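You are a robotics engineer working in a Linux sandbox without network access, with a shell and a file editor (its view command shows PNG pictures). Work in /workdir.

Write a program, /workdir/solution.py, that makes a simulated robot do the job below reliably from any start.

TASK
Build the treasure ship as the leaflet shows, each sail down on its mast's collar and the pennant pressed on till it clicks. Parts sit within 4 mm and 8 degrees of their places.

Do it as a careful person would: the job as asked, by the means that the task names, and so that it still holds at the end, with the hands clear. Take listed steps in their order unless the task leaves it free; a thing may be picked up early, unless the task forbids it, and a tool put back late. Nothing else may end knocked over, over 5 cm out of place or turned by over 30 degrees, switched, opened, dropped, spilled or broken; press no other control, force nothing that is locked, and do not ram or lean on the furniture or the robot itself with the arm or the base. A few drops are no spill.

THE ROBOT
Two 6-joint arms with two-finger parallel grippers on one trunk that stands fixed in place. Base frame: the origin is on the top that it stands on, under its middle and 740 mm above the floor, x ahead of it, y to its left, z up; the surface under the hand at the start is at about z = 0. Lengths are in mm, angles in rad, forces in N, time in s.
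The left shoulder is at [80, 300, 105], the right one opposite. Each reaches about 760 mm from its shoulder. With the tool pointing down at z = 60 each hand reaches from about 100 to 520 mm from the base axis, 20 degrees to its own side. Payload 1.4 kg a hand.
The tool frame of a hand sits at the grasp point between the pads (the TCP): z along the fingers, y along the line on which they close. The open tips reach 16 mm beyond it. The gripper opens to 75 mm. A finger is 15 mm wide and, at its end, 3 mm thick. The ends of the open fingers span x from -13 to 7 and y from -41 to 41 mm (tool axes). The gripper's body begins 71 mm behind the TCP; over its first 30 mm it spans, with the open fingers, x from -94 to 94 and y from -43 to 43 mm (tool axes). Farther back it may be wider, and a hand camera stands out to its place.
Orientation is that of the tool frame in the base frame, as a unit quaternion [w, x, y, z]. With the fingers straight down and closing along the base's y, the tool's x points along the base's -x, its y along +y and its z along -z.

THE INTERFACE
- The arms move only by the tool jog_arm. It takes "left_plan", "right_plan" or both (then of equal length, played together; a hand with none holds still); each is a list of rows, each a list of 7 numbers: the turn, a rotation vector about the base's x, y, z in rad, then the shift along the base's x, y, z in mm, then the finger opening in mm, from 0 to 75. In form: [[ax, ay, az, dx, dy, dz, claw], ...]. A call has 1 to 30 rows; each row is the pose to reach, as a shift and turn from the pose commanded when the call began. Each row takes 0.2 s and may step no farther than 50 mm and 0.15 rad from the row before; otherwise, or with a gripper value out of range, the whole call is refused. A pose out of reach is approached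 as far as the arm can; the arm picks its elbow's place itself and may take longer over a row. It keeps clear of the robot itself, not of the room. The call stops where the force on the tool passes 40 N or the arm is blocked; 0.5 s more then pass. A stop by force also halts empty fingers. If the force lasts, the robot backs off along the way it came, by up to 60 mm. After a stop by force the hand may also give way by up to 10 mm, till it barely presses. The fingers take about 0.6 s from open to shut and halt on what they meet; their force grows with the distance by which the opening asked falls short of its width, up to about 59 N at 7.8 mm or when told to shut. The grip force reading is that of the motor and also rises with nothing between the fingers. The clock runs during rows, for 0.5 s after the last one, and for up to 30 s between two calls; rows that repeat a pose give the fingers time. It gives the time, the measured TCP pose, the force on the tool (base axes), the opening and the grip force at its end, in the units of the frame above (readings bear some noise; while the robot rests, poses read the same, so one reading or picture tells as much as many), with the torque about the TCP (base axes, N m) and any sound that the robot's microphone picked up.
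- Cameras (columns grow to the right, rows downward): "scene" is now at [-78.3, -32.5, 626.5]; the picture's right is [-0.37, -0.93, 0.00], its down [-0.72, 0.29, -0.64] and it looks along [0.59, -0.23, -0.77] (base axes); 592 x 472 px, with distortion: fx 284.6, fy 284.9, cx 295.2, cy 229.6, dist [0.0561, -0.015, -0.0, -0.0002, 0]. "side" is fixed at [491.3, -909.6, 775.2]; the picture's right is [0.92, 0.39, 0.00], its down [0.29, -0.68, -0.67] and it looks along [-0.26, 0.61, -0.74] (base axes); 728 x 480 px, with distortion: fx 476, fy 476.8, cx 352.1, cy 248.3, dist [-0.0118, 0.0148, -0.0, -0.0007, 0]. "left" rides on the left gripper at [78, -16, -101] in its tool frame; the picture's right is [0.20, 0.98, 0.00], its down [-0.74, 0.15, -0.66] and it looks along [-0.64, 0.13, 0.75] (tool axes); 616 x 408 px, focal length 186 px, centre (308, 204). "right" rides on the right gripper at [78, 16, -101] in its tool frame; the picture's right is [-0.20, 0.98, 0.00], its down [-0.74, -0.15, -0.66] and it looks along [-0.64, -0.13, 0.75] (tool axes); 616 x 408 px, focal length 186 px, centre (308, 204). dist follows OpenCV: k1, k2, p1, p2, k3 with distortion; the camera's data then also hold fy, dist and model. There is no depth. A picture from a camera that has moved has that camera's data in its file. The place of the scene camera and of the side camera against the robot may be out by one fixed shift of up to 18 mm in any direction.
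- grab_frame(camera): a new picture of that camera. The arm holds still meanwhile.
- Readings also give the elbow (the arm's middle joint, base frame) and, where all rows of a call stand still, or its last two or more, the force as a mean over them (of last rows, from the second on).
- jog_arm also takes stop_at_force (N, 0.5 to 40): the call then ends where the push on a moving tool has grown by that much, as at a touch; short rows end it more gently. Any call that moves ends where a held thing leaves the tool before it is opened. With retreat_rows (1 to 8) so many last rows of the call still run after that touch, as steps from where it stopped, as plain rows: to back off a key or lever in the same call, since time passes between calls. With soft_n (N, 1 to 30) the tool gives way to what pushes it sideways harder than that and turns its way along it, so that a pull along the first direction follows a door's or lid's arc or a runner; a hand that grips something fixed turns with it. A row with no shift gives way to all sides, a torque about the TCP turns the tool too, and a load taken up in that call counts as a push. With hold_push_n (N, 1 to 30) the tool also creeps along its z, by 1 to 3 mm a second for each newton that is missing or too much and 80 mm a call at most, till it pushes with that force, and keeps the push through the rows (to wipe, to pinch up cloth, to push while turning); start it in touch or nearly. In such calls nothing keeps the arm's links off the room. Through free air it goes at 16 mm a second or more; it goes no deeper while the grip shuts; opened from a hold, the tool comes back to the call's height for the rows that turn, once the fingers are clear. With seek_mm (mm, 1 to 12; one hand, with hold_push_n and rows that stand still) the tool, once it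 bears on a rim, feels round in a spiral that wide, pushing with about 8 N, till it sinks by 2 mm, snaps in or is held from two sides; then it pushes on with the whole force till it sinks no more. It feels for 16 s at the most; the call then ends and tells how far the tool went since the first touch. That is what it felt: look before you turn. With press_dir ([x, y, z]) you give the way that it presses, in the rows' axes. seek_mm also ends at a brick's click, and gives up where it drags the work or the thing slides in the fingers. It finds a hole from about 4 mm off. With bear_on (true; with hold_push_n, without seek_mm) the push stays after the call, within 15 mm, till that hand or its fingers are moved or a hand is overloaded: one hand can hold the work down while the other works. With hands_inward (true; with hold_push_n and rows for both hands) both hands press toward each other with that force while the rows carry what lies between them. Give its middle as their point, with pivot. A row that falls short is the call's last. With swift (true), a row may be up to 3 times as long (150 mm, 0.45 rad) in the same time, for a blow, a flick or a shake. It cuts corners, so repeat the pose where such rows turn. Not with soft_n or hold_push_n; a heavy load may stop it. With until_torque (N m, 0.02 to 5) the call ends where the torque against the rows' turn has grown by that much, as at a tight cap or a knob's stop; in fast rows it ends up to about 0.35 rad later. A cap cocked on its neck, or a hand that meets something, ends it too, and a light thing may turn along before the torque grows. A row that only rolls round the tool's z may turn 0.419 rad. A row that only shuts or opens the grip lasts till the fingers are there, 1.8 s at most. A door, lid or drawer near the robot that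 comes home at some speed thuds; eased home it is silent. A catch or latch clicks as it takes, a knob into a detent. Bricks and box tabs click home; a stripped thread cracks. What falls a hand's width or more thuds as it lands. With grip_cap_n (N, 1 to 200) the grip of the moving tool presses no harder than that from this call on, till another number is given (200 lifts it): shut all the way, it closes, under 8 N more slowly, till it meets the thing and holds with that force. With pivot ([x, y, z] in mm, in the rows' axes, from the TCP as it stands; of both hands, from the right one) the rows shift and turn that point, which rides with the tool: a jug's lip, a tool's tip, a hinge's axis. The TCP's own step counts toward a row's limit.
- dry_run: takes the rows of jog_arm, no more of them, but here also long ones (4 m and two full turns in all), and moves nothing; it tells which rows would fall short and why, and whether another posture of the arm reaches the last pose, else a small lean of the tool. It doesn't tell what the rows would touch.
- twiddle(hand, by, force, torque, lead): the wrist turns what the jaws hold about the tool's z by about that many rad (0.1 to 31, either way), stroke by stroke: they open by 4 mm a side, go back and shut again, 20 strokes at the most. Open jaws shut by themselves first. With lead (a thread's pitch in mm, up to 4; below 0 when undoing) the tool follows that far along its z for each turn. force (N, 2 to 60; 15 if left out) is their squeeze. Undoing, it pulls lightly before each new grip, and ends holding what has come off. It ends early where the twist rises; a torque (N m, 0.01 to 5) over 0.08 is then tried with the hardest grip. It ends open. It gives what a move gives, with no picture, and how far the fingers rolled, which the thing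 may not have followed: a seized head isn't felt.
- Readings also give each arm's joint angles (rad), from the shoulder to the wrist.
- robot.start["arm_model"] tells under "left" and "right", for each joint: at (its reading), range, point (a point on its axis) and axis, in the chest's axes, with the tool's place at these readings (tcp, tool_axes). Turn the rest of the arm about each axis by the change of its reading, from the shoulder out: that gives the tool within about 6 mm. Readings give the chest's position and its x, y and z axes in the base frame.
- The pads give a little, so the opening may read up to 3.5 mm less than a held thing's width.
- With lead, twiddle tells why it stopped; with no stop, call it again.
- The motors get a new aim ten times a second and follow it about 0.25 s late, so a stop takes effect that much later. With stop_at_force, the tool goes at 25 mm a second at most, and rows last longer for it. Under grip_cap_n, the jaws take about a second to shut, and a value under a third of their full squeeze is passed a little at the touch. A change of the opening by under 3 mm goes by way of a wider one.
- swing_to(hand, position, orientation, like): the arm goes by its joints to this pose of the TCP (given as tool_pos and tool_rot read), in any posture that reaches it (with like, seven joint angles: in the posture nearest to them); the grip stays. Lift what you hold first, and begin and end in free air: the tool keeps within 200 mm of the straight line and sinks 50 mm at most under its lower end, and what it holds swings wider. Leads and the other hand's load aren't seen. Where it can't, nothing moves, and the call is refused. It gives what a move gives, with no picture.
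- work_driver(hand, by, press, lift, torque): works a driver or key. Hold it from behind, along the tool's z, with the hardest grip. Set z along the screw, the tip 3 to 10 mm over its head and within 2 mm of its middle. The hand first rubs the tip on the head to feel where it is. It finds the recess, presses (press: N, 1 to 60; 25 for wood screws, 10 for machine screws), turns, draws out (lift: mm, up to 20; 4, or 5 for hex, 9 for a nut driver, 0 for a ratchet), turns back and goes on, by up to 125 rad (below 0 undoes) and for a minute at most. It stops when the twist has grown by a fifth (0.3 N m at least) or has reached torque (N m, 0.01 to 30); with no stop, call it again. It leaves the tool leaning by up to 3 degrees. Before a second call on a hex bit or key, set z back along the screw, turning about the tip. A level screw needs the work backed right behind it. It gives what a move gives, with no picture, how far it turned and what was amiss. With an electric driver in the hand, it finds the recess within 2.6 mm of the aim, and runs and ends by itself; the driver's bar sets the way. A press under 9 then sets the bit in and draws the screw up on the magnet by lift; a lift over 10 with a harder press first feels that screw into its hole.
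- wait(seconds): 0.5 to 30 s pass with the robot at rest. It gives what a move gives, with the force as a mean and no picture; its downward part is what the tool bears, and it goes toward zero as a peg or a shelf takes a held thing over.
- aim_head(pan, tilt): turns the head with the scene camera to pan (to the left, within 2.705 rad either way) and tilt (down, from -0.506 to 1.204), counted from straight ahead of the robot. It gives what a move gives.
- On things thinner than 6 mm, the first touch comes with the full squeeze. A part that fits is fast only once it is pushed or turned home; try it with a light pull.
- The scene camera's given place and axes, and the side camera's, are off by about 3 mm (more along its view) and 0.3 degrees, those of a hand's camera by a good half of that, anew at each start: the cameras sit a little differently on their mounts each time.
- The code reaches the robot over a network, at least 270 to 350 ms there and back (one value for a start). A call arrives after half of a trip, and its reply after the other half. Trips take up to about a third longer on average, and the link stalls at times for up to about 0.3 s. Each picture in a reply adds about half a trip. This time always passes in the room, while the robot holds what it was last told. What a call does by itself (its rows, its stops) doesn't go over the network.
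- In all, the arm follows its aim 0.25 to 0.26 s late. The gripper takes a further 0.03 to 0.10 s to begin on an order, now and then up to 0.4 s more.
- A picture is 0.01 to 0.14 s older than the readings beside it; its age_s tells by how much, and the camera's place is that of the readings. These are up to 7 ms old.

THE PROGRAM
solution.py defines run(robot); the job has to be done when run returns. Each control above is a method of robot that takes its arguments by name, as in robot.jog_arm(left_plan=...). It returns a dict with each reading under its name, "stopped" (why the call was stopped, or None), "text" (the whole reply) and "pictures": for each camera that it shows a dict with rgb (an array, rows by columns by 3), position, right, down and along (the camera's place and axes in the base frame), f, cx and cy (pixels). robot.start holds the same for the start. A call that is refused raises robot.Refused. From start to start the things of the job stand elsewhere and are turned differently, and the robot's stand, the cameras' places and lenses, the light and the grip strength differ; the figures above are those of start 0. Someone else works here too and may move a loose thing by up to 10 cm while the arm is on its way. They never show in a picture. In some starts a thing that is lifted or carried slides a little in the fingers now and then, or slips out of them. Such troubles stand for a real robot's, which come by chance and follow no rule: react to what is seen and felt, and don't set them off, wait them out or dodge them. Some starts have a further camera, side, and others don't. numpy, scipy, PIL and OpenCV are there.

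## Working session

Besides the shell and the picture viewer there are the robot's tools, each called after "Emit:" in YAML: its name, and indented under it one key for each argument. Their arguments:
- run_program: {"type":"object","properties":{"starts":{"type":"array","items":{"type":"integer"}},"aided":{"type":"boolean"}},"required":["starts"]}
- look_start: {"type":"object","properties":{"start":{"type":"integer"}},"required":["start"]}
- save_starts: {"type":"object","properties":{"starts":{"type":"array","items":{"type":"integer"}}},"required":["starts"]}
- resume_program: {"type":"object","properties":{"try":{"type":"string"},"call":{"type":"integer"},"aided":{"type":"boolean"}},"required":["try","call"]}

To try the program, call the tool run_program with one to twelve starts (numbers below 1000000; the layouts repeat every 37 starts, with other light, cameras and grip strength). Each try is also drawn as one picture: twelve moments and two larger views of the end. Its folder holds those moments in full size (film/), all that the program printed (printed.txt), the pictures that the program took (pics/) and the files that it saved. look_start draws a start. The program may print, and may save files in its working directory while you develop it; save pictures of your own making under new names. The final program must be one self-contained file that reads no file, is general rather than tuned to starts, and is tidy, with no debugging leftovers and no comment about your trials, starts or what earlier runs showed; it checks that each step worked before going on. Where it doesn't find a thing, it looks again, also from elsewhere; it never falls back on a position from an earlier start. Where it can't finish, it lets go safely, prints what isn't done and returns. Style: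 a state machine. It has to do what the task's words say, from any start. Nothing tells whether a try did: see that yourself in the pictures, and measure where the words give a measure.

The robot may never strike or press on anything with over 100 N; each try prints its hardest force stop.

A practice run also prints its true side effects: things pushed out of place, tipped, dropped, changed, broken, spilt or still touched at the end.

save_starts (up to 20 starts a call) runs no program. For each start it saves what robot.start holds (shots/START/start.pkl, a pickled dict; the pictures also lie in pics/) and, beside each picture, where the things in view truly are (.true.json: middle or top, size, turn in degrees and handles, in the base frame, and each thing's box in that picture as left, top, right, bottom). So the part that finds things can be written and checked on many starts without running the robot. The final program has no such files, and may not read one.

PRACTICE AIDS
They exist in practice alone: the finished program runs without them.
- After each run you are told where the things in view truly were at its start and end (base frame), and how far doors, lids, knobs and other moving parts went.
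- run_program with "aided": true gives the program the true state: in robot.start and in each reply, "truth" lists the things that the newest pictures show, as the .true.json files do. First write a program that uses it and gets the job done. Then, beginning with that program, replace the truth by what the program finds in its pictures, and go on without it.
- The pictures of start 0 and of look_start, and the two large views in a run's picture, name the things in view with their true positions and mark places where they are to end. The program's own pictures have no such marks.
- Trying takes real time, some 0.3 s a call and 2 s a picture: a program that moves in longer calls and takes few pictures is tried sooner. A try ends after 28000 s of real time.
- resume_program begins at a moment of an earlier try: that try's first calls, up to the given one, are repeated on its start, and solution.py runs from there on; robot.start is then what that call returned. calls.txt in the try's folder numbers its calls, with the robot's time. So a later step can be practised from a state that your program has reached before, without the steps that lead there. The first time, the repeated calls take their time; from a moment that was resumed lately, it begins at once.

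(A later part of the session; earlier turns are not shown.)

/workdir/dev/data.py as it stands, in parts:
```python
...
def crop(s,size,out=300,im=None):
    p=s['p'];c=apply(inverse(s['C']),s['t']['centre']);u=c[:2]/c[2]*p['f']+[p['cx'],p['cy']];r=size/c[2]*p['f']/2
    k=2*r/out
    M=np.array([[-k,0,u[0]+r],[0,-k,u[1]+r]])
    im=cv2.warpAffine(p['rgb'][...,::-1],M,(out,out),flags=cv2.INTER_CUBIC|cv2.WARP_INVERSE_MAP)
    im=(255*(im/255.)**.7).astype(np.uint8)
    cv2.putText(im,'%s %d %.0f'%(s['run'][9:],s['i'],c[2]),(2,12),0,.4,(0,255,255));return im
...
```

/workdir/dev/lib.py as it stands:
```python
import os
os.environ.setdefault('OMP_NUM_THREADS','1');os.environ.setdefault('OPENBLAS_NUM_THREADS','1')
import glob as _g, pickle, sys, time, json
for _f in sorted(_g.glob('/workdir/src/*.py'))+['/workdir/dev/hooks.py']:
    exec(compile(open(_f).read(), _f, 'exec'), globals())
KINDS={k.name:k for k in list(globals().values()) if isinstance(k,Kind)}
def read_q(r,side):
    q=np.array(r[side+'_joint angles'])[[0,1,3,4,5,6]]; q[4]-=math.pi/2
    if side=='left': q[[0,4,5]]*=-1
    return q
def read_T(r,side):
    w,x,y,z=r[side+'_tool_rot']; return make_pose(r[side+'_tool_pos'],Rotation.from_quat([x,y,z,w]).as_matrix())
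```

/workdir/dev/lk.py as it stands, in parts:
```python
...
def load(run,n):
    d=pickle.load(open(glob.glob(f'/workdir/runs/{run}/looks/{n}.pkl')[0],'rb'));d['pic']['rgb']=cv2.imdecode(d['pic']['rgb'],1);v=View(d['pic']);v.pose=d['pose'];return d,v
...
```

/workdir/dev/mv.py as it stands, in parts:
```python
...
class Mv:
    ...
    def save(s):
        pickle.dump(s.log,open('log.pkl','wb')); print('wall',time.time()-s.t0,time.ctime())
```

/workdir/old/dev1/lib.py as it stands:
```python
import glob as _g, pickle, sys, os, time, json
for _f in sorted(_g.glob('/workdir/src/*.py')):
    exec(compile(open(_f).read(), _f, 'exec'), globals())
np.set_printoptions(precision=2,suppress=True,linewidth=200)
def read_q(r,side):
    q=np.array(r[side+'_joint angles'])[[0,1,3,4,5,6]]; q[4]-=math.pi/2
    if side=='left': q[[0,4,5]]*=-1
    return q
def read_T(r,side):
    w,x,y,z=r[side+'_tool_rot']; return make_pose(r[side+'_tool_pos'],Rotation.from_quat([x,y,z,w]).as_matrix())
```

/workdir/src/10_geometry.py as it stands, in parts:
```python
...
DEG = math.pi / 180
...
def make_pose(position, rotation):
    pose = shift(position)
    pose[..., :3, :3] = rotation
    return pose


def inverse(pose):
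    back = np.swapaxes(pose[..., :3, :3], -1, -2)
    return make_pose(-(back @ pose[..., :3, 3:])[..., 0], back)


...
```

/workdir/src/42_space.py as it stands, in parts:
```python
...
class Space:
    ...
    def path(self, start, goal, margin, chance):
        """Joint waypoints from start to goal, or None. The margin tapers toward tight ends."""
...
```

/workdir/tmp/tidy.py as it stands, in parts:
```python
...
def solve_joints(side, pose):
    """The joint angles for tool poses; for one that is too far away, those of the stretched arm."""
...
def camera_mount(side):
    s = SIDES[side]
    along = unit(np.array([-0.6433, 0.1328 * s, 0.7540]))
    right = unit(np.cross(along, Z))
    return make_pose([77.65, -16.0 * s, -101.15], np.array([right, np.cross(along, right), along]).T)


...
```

```bash
cd /workdir; cat src/40_shapes.py; cat dev/lk.py tmp/st.py; sed -n 1,45p src/45_parts.py
```

```text
# --------------------------------------------------------------------------
# Shapes: convex solids and painted lines, sampled along their edges.
# --------------------------------------------------------------------------

PAINTS = {"any": (90, 90, 90), "deck": (149, 126, 89), "red": (95, 33, 24), "wood": (76, 55, 36), "brown": (58, 37, 22),
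          "yellow": (141, 117, 37), "green": (42, 85, 68), "blue": (26, 41, 81), "white": (132, 128, 113),
          "canvas": (95, 85, 64), "dark": (35, 27, 20), "felt": (42, 52, 74), "steel": (63, 70, 87)}
PAINT = {name: i for i, name in enumerate(PAINTS)}
OUTLINE, CREASE, BORDER, DARK_INSIDE, DARK_LINE = range(5)
Solid = namedtuple("Solid", "rings paints bevel")  # A convex stack of rings; a paint for each band and for the top.
Mark = namedtuple("Mark", "points normals kind paint")


def rectangle(length, width, x=0.0, y=0.0):
    return np.array([(1, -1), (1, 1), (-1, 1), (-1, -1)]) * (length / 2, width / 2) + (x, y)


def circle(diameter, x=0.0, y=0.0, corners=20):
    angles = np.arange(corners) * 2 * math.pi / corners
    return np.c_[np.cos(angles), np.sin(angles)] * diameter / 2 + (x, y)


def level(outline, z):
    return np.insert(np.asarray(outline, float), 2, z, axis=1)


def upright(outline, y):
    return np.insert(np.asarray(outline, float), 1, y, axis=1)


def stack(rings, paints, bevel=0.0):
    paints = [paints] * len(rings) if isinstance(paints, str) else paints
    return Solid(np.array([level(outline, z) for outline, z in rings]), paints, bevel)


def prism(outline, low, high, paint, bevel=0.0):
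    return stack([(outline, low), (outline, high)], paint, bevel)


def plate(outline, front, back, paint, bevel=0.0):
    return Solid(np.array([upright(outline, front), upright(outline, back)]), [paint] * 2, bevel)


def loop(points, normals, kind, paint):
    """A closed painted line; a dark patch lies to its left as seen against the normal."""
    normals = np.broadcast_to(normals, points.shape)
    return Mark(np.vstack([points, points[:1]]), np.vstack([normals, normals[:1]]), kind, paint)


def faces_of(solid):
    """Corners, outward normal and paint of each side, band by band, then of the bottom and of the top."""
    rings, middle = solid.rings, solid.rings.mean((0, 1))
    sides = [(np.array([low[i - 1], low[i], high[i], high[i - 1]]), paint)
             for low, high, paint in zip(rings, rings[1:], solid.paints) for i in range(len(low))]
    faces = []
    for corners, paint in sides + [(rings[0], solid.paints[0]), (rings[-1], solid.paints[-1])]:
        normal = unit(np.cross(corners, np.roll(corners, -1, 0)).sum(0))
        faces.append((corners, normal * np.sign(normal @ (corners.mean(0) - middle)), PAINT[paint]))
    return faces


def along(a, b, pitch):
    """Points spread over a segment, its direction, and the length that each point stands for."""
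    length = norm(b - a)
    count = max(1, int(length / pitch + 0.437))
    return a + (b - a) * (np.arange(count)[:, None] + 0.5) / count, unit(b - a), length / count


class Shape:
    def __init__(self, solids, marks=(), pitch=1.5):
        self.solids = solids
        self.faces = [faces_of(solid) for solid in solids]
        planes = [np.array([np.r_[n, (c @ n).max()] for c, n, _ in faces]) for faces in self.faces]
        self.planes, self.starts = np.vstack(planes), np.cumsum([0] + [len(p) for p in planes[:-1]])
        self.corners = np.vstack([solid.rings.reshape(-1, 3) for solid in solids])
        self.boxes = np.array([(solid.rings.min((0, 1)), solid.rings.max((0, 1))) for solid in solids])
        self.low, self.high = self.corners.min(0), self.corners.max(0)
        self.middle, self.radius = (self.low + self.high) / 2, norm(self.high - self.low) / 2
        rows = [row for i in range(len(solids)) for row in self.solid_edges(i, pitch)]
        for mark in marks:
            for i in range(len(mark.points) - 1):
                points, direction, length = along(mark.points[i], mark.points[i + 1], pitch)
                normal = unit(np.broadcast_to(mark.normals, mark.points.shape)[i:i + 2].sum(0))
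                rows += [(p, direction, (normal, normal), (PAINT[mark.paint],) * 2, mark.kind, 0.0, length) for p in points]
        (self.points, self.directions, self.normals, self.paints, self.kinds, self.bevels,
         self.lengths) = (np.array(column) for column in zip(*rows))
        self.importance = np.ones(len(rows))
        self.skin, self.skin_normals, self.skin_paints = self.surface()

    def inside(self, points):
        """For each point and solid, whether it lies within."""
        return np.maximum.reduceat(points @ self.planes[:, :3].T - self.planes[:, 3], self.starts, axis=1) < 0

    def distance(self, points):
        """How far points are from the shape at least."""
        by_faces = np.maximum.reduceat(points @ self.planes[:, :3].T - self.planes[:, 3], self.starts, axis=1)
        beyond = np.maximum(self.boxes[:, 0] - points[:, None], points[:, None] - self.boxes[:, 1])
        return np.where(by_faces > 0, np.maximum(by_faces, norm(np.maximum(beyond, 0))), by_faces).min(1)

    def solid_edges(self, index, pitch):
        solid, faces = self.solids[index], self.faces[index]
        rings, (layers, count, _) = solid.rings, solid.rings.shape
        foreign = np.array([other.paints[-1] != solid.paints[0] for other in self.solids])
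        edges = []
        for r, i in itertools.product(range(layers), range(count)):
            side = r * count + i
            edges.append((rings[r, i - 1], rings[r, i], (side - count if r else -2, side if r < layers - 1 else -1)))
            if r < layers - 1:
                edges.append((rings[r, i], rings[r + 1, i], (side, r * count + (i + 1) % count)))
        for a, b, pair in edges:
            points, direction, length = along(a, b, pitch)
            normals, paints = [faces[k][1] for k in pair], [faces[k][2] for k in pair]
            kind = BORDER if paints[0] != paints[1] else CREASE if normals[0] @ normals[1] < 0.72 else OUTLINE
            covers = [self.inside(points + 0.3 * unit(faces[k][0].mean(0) - points) + 0.1 * faces[k][1]) for k in pair]
            for point, *cover in zip(points, *covers):
                bare = [k for k in (0, 1) if not cover[k].any()]
                if len(bare) == 2:
                    yield point, direction, normals, paints, kind, solid.bevel, length
                elif bare and (cover[1 - bare[0]] & foreign)[:index].any():
                    yield point, direction, [normals[bare[0]]] * 2, [paints[bare[0]]] * 2, BORDER, 0.0, length

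    def surface(self, count=260):
        """Points spread over the outside, with their normals and paints."""
        triangles = [(c[[0, i, i + 1]], n, p) for faces in self.faces for c, n, p in faces for i in range(1, len(c) - 1)]
        corners, normals, paints = (np.array(column) for column in zip(*triangles))
        area = norm(np.cross(corners[:, 1] - corners[:, 0], corners[:, 2] - corners[:, 0]))
        chance = np.random.default_rng(0)
        pick = chance.choice(len(area), count, p=area / area.sum())
        points = (chance.dirichlet((1, 1, 1), count)[..., None] * corners[pick]).sum(1)
        bare = ~self.inside(points + 0.2 * normals[pick]).any(1)
        return points[bare], normals[pick][bare], paints[pick][bare]

    def hides(self, points, eye, grown):
        """Whether the shape, grown by so many mm, stands between the eye and each point."""
        normals = self.planes[:, :3]
        height = points @ normals.T - self.planes[:, 3] - grown
        climb = (eye - points) @ normals.T
        crossing = -height / np.where(np.abs(climb) < 1e-9, 1e-9, climb)
        enter = np.maximum.reduceat(np.where(climb < -1e-9, crossing, 0.0), self.starts, axis=1)
        leave = np.minimum.reduceat(np.where(climb < -1e-9, 1.0, crossing), self.starts, axis=1)
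        return (enter < leave).any(1)

    def edges_seen_from(self, eye):
        """Index, place, kind, paint and the way to that paint, for the edge points that an eye sees."""
        sight = unit(eye - self.points)
        facing = (self.normals * sight[:, None]).sum(-1)
        outline = (facing[:, 0] > 0) != (facing[:, 1] > 0)
        index = np.flatnonzero(outline | ((facing.min(1) > 0.12) & (self.kinds != OUTLINE)))
        index = index[~self.hides(self.points[index] + sight[index], eye, -0.15)]
        sight, outline, normals, direction = sight[index], outline[index], self.normals[index], self.directions[index]
        rows, front = np.arange(len(index)), facing[index].argmax(1)
        ridge, across = normals.sum(1), unit(np.cross(direction, sight))
        outward = np.where(outline[:, None], ridge, normals[rows, 1 - front] - normals[rows, front])
        across *= np.where((across * outward).sum(1) < -1e-9, -1, 1)[:, None]
        core = self.points[index] - self.bevels[index, None] * ridge / (1.001 + normals.prod(1).sum(1))[:, None]
        points = core + self.bevels[index, None] * np.where(outline[:, None], across, unit(ridge))
        kinds = np.where(outline, OUTLINE, self.kinds[index])
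        return index, points, kinds, self.paints[index, front], np.where((kinds == DARK_INSIDE)[:, None], across, -across)
# usage: lk.py run n1 n2 ...  (env FULL=1 whole picture, SZ size)
from models import *
def load(run,n):
    d=pickle.load(open(glob.glob(f'/workdir/runs/{run}/looks/{n}.pkl')[0],'rb'));d['pic']['rgb']=cv2.imdecode(d['pic']['rgb'],1);v=View(d['pic']);v.pose=d['pose'];return d,v
if __name__=='__main__':
    ims=[];run=None;os.system('rm -f /workdir/tmp/a.png')
    for n in sys.argv[1:]:
        if '_' in n: run=n.replace('_','_start');continue
        d,v=load(run,n);it=[(KINDS[k].shape,p) for k,p,q in d['things']]
        scr=it+[(KINDS[k].shape,p) for k,p in d['all'] if not any(np.allclose(p,b) for a,b in it)]+([(gripper_shape(round(d['width'])),d['tool'])] if d['tool'] is not None else [])
        small=[i for i in it if i[0].radius<120] or it
        if os.environ.get('FULL') or not it: kw=dict(k=float(os.environ.get('FULL',1)),pad=0,box=[(0,0),v.size])
        else: kw=dict(size=int(os.environ.get('SZ',330)),pad=int(os.environ.get('PAD',30)),box=np.clip(np.vstack([v.project(apply(p,s.corners))[0] for s,p in small]),0,v.size))
        ims.append(overlay(v,[] if os.environ.get('RAW') else it,text=n+' '+' '.join('%.2f'%t[2] for t in d['things']),screens=scr,flip=d['tool'] is not None,**kw))
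    grid(ims,min(len(ims),int(os.environ.get('COLS',2 if os.environ.get('FULL') else 4))))
import sys; sys.path.insert(0,'/workdir/dev')
from lib import *
import glob
os.chdir('/workdir/tmp')
def state(run,n):
    d='/workdir/runs/'+run.replace('_','_start')+'/states/'
    m=max(k for k in (int(f[:-4]) for f in os.listdir(d)) if k<=n)
    job,st=dev_load(d+'%d.pkl'%m);rig=job.rig
    rig.__dict__.setdefault('landmarks',{})
    rig.leeway=lambda arm,pose,o:None if Space(arm,hand_balls(arm.side,WIDE_OPEN),[]).gaps_to_robot(arm.aim_for(pose))[0].min()<2 else 1.0
    return job,rig
def why(run,n,name):
    job,rig=state(run,n);s=[s for s in STEPS if s.name==name][0]
    print(run,name,{k:(a.linkage.errors[:6]/DEG).round(1) for k,a in rig.arms.items()})
    for th in [t for t in rig.things if t.kind is s.kind and t not in job.fitted.values()]:
        p=Planner(rig,th,s,job.bearer(s).pose@shift(s.seat),[]);m=p.best()
        print(' at',th.pose[:3,3],'yaw %.0f lean %.0f'%(heading(th.pose)/DEG,lean(th.pose)/DEG),'low %.1f'%apply(th.pose,th.shape.corners)[:,2].min(),'first',np.isfinite(p.first.costs).sum(1),'last',np.isfinite(p.last.costs).sum(1),'stations',len(p.stations),'cost',m.cost)
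    return p
if __name__=='__main__':
    for a in sys.argv[1:]:
        r,n,name=a.split(':');why(r,int(n),name)
# --------------------------------------------------------------------------
# The kit. A part's frame lies under the axis along which it goes in, x toward the bow.
# --------------------------------------------------------------------------

DECK, TRAY_FLOOR = 40.0, 8.0
SLOT_X, MIZZEN_X, CABIN_X, CHEST_X, MAIN_X, BARREL_X, FORE_X = -127.85, -105.8, -68.75, -13.8, 20.25, 54.25, 94.25
Pinch = namedtuple("Pinch", "point axis width cost")


class Kind:
    """A sort of thing: its shape, in how many turns about z it looks alike, where it can be pinched,
    and where it can be pushed to swing it round a mast."""

    ROUND = 24

    def __init__(self, name, shape, folds=1, pinches=(), vanes=()):
        self.name, self.shape, self.folds, self.pinches, self.vanes = name, shape, folds, pinches, vanes
        self.symmetries = turn(2, np.arange(folds) * 2 * math.pi / folds)
        cells = np.unique(np.round(np.vstack([shape.corners, shape.skin]) / 14), axis=0, return_index=True)[1]
        self.balls = np.insert(np.vstack([shape.corners, shape.skin])[cells], 3, 6.0, axis=1)

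    def rests(self):
        """The poses in which it can lie on the floor at the origin, the upright one first."""
        bodies = [ConvexHull(solid.rings.reshape(-1, 3)) for solid in self.shape.solids]
        centre = np.average([body.points.mean(0) for body in bodies], axis=0, weights=[body.area for body in bodies])
        planes = ConvexHull(self.shape.corners - centre).equations
        downs = [-Z]
        for *down, offset in planes:
            beside = (planes[:, :3] @ down < 0.9999) & (planes[:, :3] @ down > 0)
            slant = np.sqrt(1 - (planes[beside, :3] @ down) ** 2)
            footing = ((planes[beside, :3] @ down * offset - planes[beside, 3]) / slant).min(initial=9)
            alike = (self.symmetries[:, :3, :3] @ down) @ np.transpose(downs)
            if footing > max(0.5, -0.05 * offset) and (np.abs(alike) if self is BARREL else alike).max() < 0.93:
                downs.append(np.array(down))
        poses = [turn(1, math.acos(-np.clip(d[2], -1, 1))) @ turn(2, -math.atan2(d[1], d[0] + 1e-9)) for d in downs]
        return [shift(*-apply(pose, self.shape.middle)[:2], -apply(pose, self.shape.corners)[:, 2].min()) @ pose for pose in poses]


def pinch_row(height, axis, width, cost, aside):
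    """A pinch through the middle, and one to either side of it."""
    return [Pinch(height * Z + k * aside * np.cross(Z, axis), axis, width, cost + 1.5 * abs(k)) for k in (0, -1, 1)]


def hull_kind():
```

```bash
cd /workdir; cat > tmp/tcp.py <<'E'
import sys,glob,os,numpy as np
from PIL import Image,ImageDraw
tiles=[]
for a in sys.argv[1:]:
  run,lo,hi=a.split(':')
  for f in sorted(glob.glob(f'/workdir/runs/{run}/pics/*.png')):
    n=int(os.path.basename(f)[:3])
    if not int(lo)<=n<=int(hi): continue
    t=Image.open(f).convert('RGB').crop((308-50,204-55,308+50,204+45)).resize((200,200),Image.BICUBIC)
    t=Image.fromarray((255*(np.asarray(t)/255)**0.6).astype('uint8'))
    ImageDraw.Draw(t).text((2,2),run[:3]+' '+os.path.basename(f)[:-4],fill='yellow');tiles.append(t)
W=7;out=Image.new('RGB',(200*W,200*((len(tiles)+W-1)//W)))
for i,t in enumerate(tiles): out.paste(t,(200*(i%W),200*(i//W)))
out.save('/workdir/tmp/a.png');print(len(tiles))
E
python tmp/tcp.py 035_start272:104:162 036_start272:95:108 036_start272:135:143
```

```text
33
```

View /workdir/tmp/a.png

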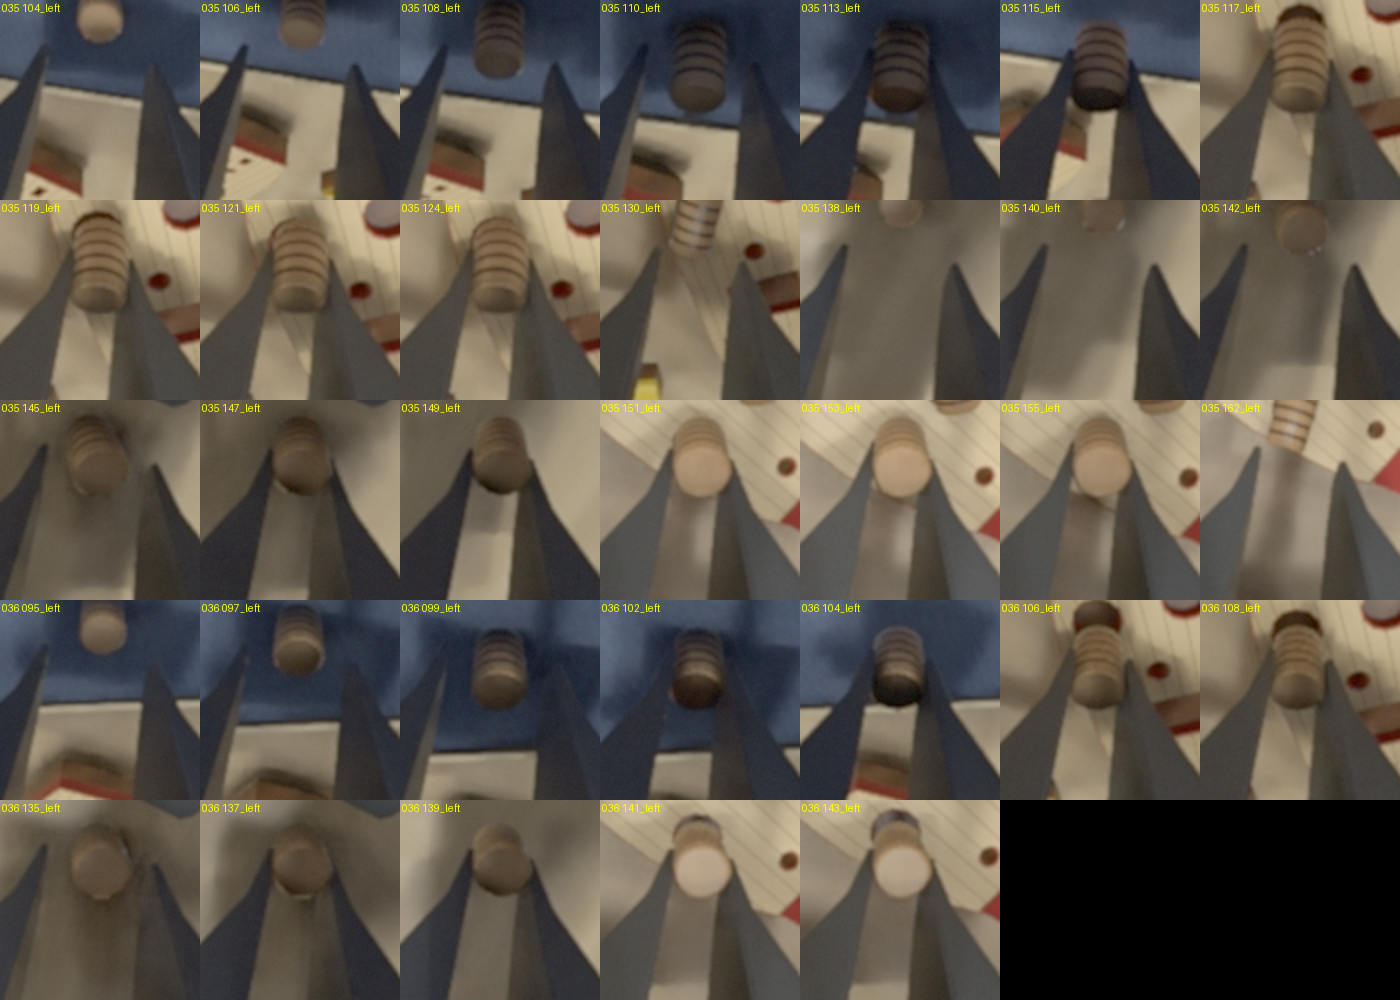

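```bash
cd /workdir/tmp; cat > att.py <<'E'
from st import *
import json
for a in sys.argv[1:]:
  run,lo,hi=a.split(':')
  for f in sorted(glob.glob(f'/workdir/runs/{run}/pics/*t.json')):
    n=int(os.path.basename(f)[:3])
    if not int(lo)<=n<=int(hi): continue
    j=json.load(open(f));side='left' if 'left' in f else 'right'
    P=make_pose(j['position'],np.transpose([j[k] for k in('right','down','along')]))@inverse(camera_mount(side))
    print(run[:3],n,side[0],P[:3,3].round(1),'z',(P[:3,2]*100).round(),'x',(P[:3,0]*100).round(),(solve_joints(side,P)/DEG).round())
E
python att.py 035_start272:106:162 036_start272:97:120 036_start272:135:158
```

```text
035 106 l [302.6 277.2  76.7] z [ -1. -28. -96.] x [ -3.  96. -28.] [ -4.  -5. 119.  65.  16.  84.]
035 108 l [303.4 271.   54.3] z [  1. -28. -96.] x [ -2.  96. -28.] [ -6.  -5. 124.  59.  16.  83.]
035 110 l [303.8 264.8  34. ] z [  1. -30. -95.] x [ -2.  95. -30.] [ -6.  -3. 128.  53.  17.  82.]
035 113 l [303.8 264.8  34.1] z [  1. -30. -95.] x [ -2.  95. -30.] [ -6.  -3. 128.  53.  17.  82.]
035 115 l [303.3 265.   72. ] z [  2. -30. -95.] x [ -2.  95. -30.] [ -6.  -6. 121.  62.  17.  82.]
035 117 l [222.7 -37.1  90.9] z [  -1.   -2. -100.] x [-83. -56.   2.] [-57.  21.  87.  71.   1. -91.]
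035 119 l [221.6 -37.2  87.5] z [  -1.   -1. -100.] x [-83. -56.   2.] [-57.  22.  87.  71.   1. -92.]
035 121 l [222.4 -35.9  79.1] z [  -1.   -1. -100.] x [-83. -56.   2.] [-57.  22.  89.  69.   1. -91.]
035 124 l [222.6 -36.5  80.4] z [  -1.   -2. -100.] x [-83. -56.   2.] [-57.  22.  89.  69.   1. -91.]
035 130 l [222.9 -35.8 114.5] z [  -2.   -3. -100.] x [-82. -57.   3.] [-57.  21.  83.  76.   2. -91.]
035 138 l [ 63.7 158.3  84.5] z [-10.  25. -96.] x [-27.  93.  26.] [-82.  -4. 123.  77.   3.  -8.]
035 140 l [ 57.8 162.5  75.3] z [  1.  17. -99.] x [-29.  94.  15.] [-88. -10. 128.  72.  -1. -15.]
035 142 l [ 58.9 164.5  55.4] z [  6.  17. -98.] x [-31.  94.  14.] [-89.  -9. 131.  67.  -4. -17.]
035 145 l [ 60.5 170.5  33.9] z [  8.  14. -99.] x [-31.  94.  11.] [-90. -10. 137.  61.  -5. -18.]
035 147 l [ 60.1 170.9  34.8] z [  8.  14. -99.] x [-31.  95.  11.] [-90. -10. 137.  62.  -4. -18.]
035 149 l [ 60.6 171.3  72.3] z [  8.  13. -99.] x [-30.  95.  11.] [-90. -14. 130.  71.  -4. -17.]
035 151 l [179.9 -13.6  91.4] z [ 37.   1. -93.] x [93.  7. 37.] [-87.  12. 106.  62. -22.  89.]
035 153 l [183.1 -14.1  88. ] z [ 37.   1. -93.] x [93.  8. 37.] [-86.  12. 106.  61. -22.  89.]
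035 155 l [182.3 -14.4  80.9] z [ 37.   1. -93.] x [93.  8. 37.] [-86.  12. 107.  59. -22.  89.]
035 162 l [162.8 -15.5 115.6] z [ 39.   1. -92.] x [92.  6. 39.] [-90.  11. 102.  68. -23.  86.]
036 97 l [303.3 267.4  60. ] z [  -2.   -3. -100.] x [23. 97. -3.] [-17.  -3. 123.  61.   2.  87.]
036 99 l [303.  267.2  38.8] z [  -1.   -3. -100.] x [23. 97. -3.] [-17.  -2. 127.  56.   2.  87.]
036 102 l [303.  267.2  38.8] z [  -1.   -3. -100.] x [23. 97. -3.] [-17.  -2. 127.  56.   2.  87.]
036 104 l [303.7 267.   76.2] z [  -1.   -3. -100.] x [23. 97. -3.] [-17.  -5. 120.  65.   2.  87.]
036 106 l [223.1 -35.   91.9] z [  -1.   -2. -100.] x [-83. -56.   2.] [-57.  21.  87.  71.   1. -91.]
036 108 l [222.  -36.5  88.1] z [  -2.   -2. -100.] x [-82. -57.   3.] [-57.  22.  88.  71.   2. -91.]
036 111 l [222.6 -37.4  80. ] z [  -2.   -2. -100.] x [-82. -57.   3.] [-57.  22.  89.  69.   2. -91.]
036 113 l [222.7 -36.5  81.2] z [  -2.   -2. -100.] x [-82. -56.   3.] [-57.  22.  89.  69.   2. -91.]
036 120 l [222.9 -35.6 112.1] z [  -2.   -2. -100.] x [-82. -57.   3.] [-57.  21.  83.  75.   2. -91.]
036 135 l [ 59.6 170.2  33.6] z [ -8.  24. -97.] x [-27.  93.  25.] [-83.  -3. 134.  64.   3.  -9.]
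036 137 l [ 59.8 170.2  33.6] z [ -8.  24. -97.] x [-27.  93.  25.] [-83.  -3. 134.  64.   3.  -9.]
036 139 l [ 60.3 169.6  71.6] z [ -8.  24. -97.] x [-27.  93.  25.] [-83.  -7. 127.  73.   3.  -9.]
036 141 l [181.1 -14.3  89.7] z [ 24.  -0. -97.] x [97.  7. 23.] [-83.  11. 104.  63. -13.  93.]
036 143 l [179.7 -15.3  87.4] z [ 22.  -0. -97.] x [97.  7. 22.] [-83.  11. 104.  63. -13.  93.]
036 145 l [180.6 -13.5  79.1] z [ 23.   0. -97.] x [97.  7. 23.] [-83.  11. 106.  61. -13.  93.]
036 148 l [180.8 -14.9  80.3] z [ 22.  -0. -97.] x [97.  8. 22.] [-83.  11. 106.  61. -13.  93.]
036 150 l [181.7 -14.3  81. ] z [ 23.  -0. -97.] x [97.  8. 23.] [-83.  11. 106.  61. -13.  93.]
036 158 l [168.6 -15.  107.7] z [ 24.  -1. -97.] x [97.  8. 24.] [-85.  10. 101.  67. -14.  90.]
```

```bash
cd /workdir/tmp; python att.py 035_start272:20:104 035_start272:164:200 036_start272:161:200 | cut -c1-120
```

```text
035 23 r [170.8 -15.5 143.2] z [ 32.   1. -95.] x [ 59. -78.  19.] [ 84.   9.  94.  74.  18. -45.]
035 29 l [354.2 375.  263.2] z [ 50. -11. -86.] x [ 34. -89.  30.] [ 34. -10.  91.  76.  21. -85.]
035 33 r [ 348.9 -312.4  287.4] z [ 72.  26. -64.] x [-41.  91.  -9.] [-27. -20. 100.  61. -34.  49.]
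035 37 l [292.  344.5 129.3] z [ 35. -26. -90.] x [-65.  63. -43.] [ 16. -18. 119.  63.  20.  57.]
035 41 r [ 219.2 -375.   147.2] z [ 32. -19. -93.] x [-79.  49. -37.] [-24. -31. 122.  68.   2.   6.]
035 44 r [ 372.9 -459.2  176.9] z [ 53.  23. -82.] x [-80. -18. -57.] [-36.   6.  89.  65. -30. -45.]
035 47 r [357.9 -91.  158.2] z [ 54.  -3. -84.] x [-17. -98.  -8.] [ 50.   8.  95.  56.  26. -34.]
035 51 r [ 303.3 -554.   165.6] z [ 44. -61. -66.] x [-81. -59.   1.] [-32. -18. 129.  23.  17. -75.]
035 57 l [435.6 -64.4 148.5] z [ 50. -33. -80.] x [48. 88. -6.] [-52.  29.  73.  43. -11.  69.]
035 60 l [264.5 435.3 139.9] z [-10.  55. -83.] x [ 2. 83. 55.] [  2.  -9. 122.  73. -34.  89.]
035 63 l [ 94.2 145.  144.8] z [  6. -33. -94.] x [-99.   6.  -8.] [-56. -38. 128.  73.   8. -53.]
035 68 r [ 75.2 -93.5 159. ] z [-27.  46. -85.] x [ 84. -32. -44.] [ 81. -35. 124.  65. -20. -69.]
035 72 r [106.3 157.8 180.4] z [ -7.  60. -80.] x [-50. -71. -50.] [ 78.  19.  76.  49. -11.  21.]
035 75 r [367.8  -3.2 151.3] z [ 41.  19. -89.] x [-72.  67. -19.] [41. 12. 89. 53.  7. 80.]
035 79 r [ 321.9 -114.3  157.3] z [ 49. -19. -85.] x [-22. -97.   9.] [ 54.   8.  95.  68.  30. -27.]
035 84 l [358.9 283.9 140.5] z [ 46.  25. -85.] x [-86.  35. -36.] [-16.  -7. 111.  52. -21.   6.]
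035 86 l [513.8 442.1 158.9] z [ 55.  29. -78.] x [-64.  75. -17.] [  9.  17.  87.  39. -12.  59.]
035 90 r [ 472.3 -483.9  170.1] z [ 31. -50. -81.] x [-95. -12. -29.] [-13.  25.  71.  57.  25. -22.]
035 94 r [  40.2 -497.   150.1] z [-11. -25. -96.] x [ 96. -26.  -4.] [-107.  -31.  123.   72.    2.   88.]
035 97 l [ 69.7 480.6 138.6] z [-23.  20. -95.] x [-77. -63.   6.] [ 65. -19. 120.  74. -17.  27.]
035 100 l [141.5 497.4 152. ] z [ 13.  48. -87.] x [ 88. -47. -12.] [ 81. -38. 130.  59.   3. -70.]
035 104 l [302.  266.4  87.8] z [  -1.   -2. -100.] x [ -3. 100.  -2.] [-17.  -3. 116.  67.   1.  71.]
035 165 l [385.   48.2  82.5] z [  -0.    0. -100.] x [-62. -79.   0.] [-32.  32.  72.  75.  -0. -84.]
035 168 l [387.   48.5  73.6] z [  -1.    0. -100.] x [-61. -79.   0.] [-31.  33.  73.  74.   0. -84.]
035 170 l [387.5  47.8  55.2] z [   0.    0. -100.] x [-61. -79.  -0.] [-32.  33.  77.  69.  -0. -84.]
035 172 l [386.5  48.3  30.1] z [  -0.    0. -100.] x [-61. -79.  -0.] [-32.  34.  81.  64.  -0. -84.]
035 174 l [386.9  48.4  30.2] z [  -0.    0. -100.] x [-61. -79.  -0.] [-32.  34.  81.  64.  -0. -84.]
035 176 l [386.8  48.3  66.2] z [  -1.    1. -100.] x [-61. -79.  -0.] [-32.  33.  75.  72.  -0. -84.]
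035 179 l [236.   36.7  86.9] z [  -1.   -2. -100.] x [44. 90. -2.] [-62.  15.  96.  68.   1.  54.]
035 182 l [236.5  38.7  82.4] z [  -2.   -2. -100.] x [43. 90. -3.] [-62.  15.  97.  68.   2.  54.]
035 184 l [236.7  37.   76.1] z [  -2.   -2. -100.] x [43. 90. -3.] [-62.  15.  98.  66.   2.  54.]
035 190 l [236.9  36.8 108.5] z [  -2.   -2. -100.] x [43. 90. -3.] [-62.  15.  92.  73.   2.  54.]
035 192 l [377.  -37.9  79.7] z [ 16. -24. -96.] x [-63.  72. -28.] [-46.  39.  62.  63.   3.   3.]
035 195 l [377.7 -40.7  70. ] z [ 16. -23. -96.] x [-63.  73. -28.] [-46.  40.  62.  62.   2.   3.]
035 197 l [381.5 -43.4  47.7] z [ 15. -22. -96.] x [-63.  73. -27.] [-46.  42.  64.  59.   3.   3.]
035 199 l [385.  -49.3  29.5] z [ 16. -23. -96.] x [-63.  73. -27.] [-46.  44.  65.  55.   2.   2.]
036 161 l [384.3  47.1  83.3] z [  -0.   -1. -100.] x [-62. -79.   1.] [-32.  32.  73.  75.   0. -84.]
036 163 l [386.8  48.7  74.3] z [  -0.   -0. -100.] x [-61. -79.   0.] [-31.  33.  74.  73.   0. -84.]
036 165 l [388.2  47.6  53.7] z [   1.   -1. -100.] x [-61. -79.   0.] [-31.  33.  78.  68.   0. -84.]
036 168 l [387.7  47.6  31.7] z [   0.    0. -100.] x [-61. -79.  -0.] [-32.  34.  81.  64.  -0. -84.]
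036 170 l [388.3  47.2  31.7] z [   1.   -0. -100.] x [-61. -79.  -0.] [-32.  34.  81.  64.  -0. -84.]
036 172 l [387.8  48.7  64.5] z [  -0.    0. -100.] x [-61. -79.  -0.] [-31.  33.  75.  72.  -0. -84.]
036 175 l [238.   36.   88.3] z [  -1.   -3. -100.] x [43. 90. -3.] [-62.  15.  96.  68.   1.  54.]
036 177 l [236.1  37.9  83.5] z [  -3.   -2. -100.] x [43. 90. -3.] [-61.  15.  97.  68.   2.  54.]
036 179 l [237.   36.6  77.5] z [  -3.   -2. -100.] x [43. 90. -3.] [-61.  16.  97.  67.   2.  54.]
036 182 l [235.4  37.9  76.3] z [  -3.   -2. -100.] x [43. 90. -3.] [-62.  15.  98.  66.   2.  54.]
036 188 l [236.9  36.8 109.4] z [  -3.   -2. -100.] x [44. 90. -3.] [-61.  15.  91.  74.   2.  54.]
036 190 l [378.  -37.   81.3] z [ 16. -23. -96.] x [-63.  73. -28.] [-46.  39.  61.  63.   2.   3.]
036 192 l [377.4 -39.8  66.7] z [ 16. -22. -96.] x [-63.  73. -27.] [-46.  40.  63.  61.   2.   3.]
036 195 l [380.5 -45.   50.1] z [ 15. -23. -96.] x [-63.  73. -27.] [-46.  42.  64.  58.   3.   2.]
036 197 l [384.2 -48.7  27.5] z [ 16. -22. -96.] x [-63.  73. -27.] [-47.  44.  65.  55.   2.   2.]
036 199 l [384.3 -49.1  27.7] z [ 16. -22. -96.] x [-63.  73. -27.] [-47.  44.  65.  55.   2.   2.]
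```

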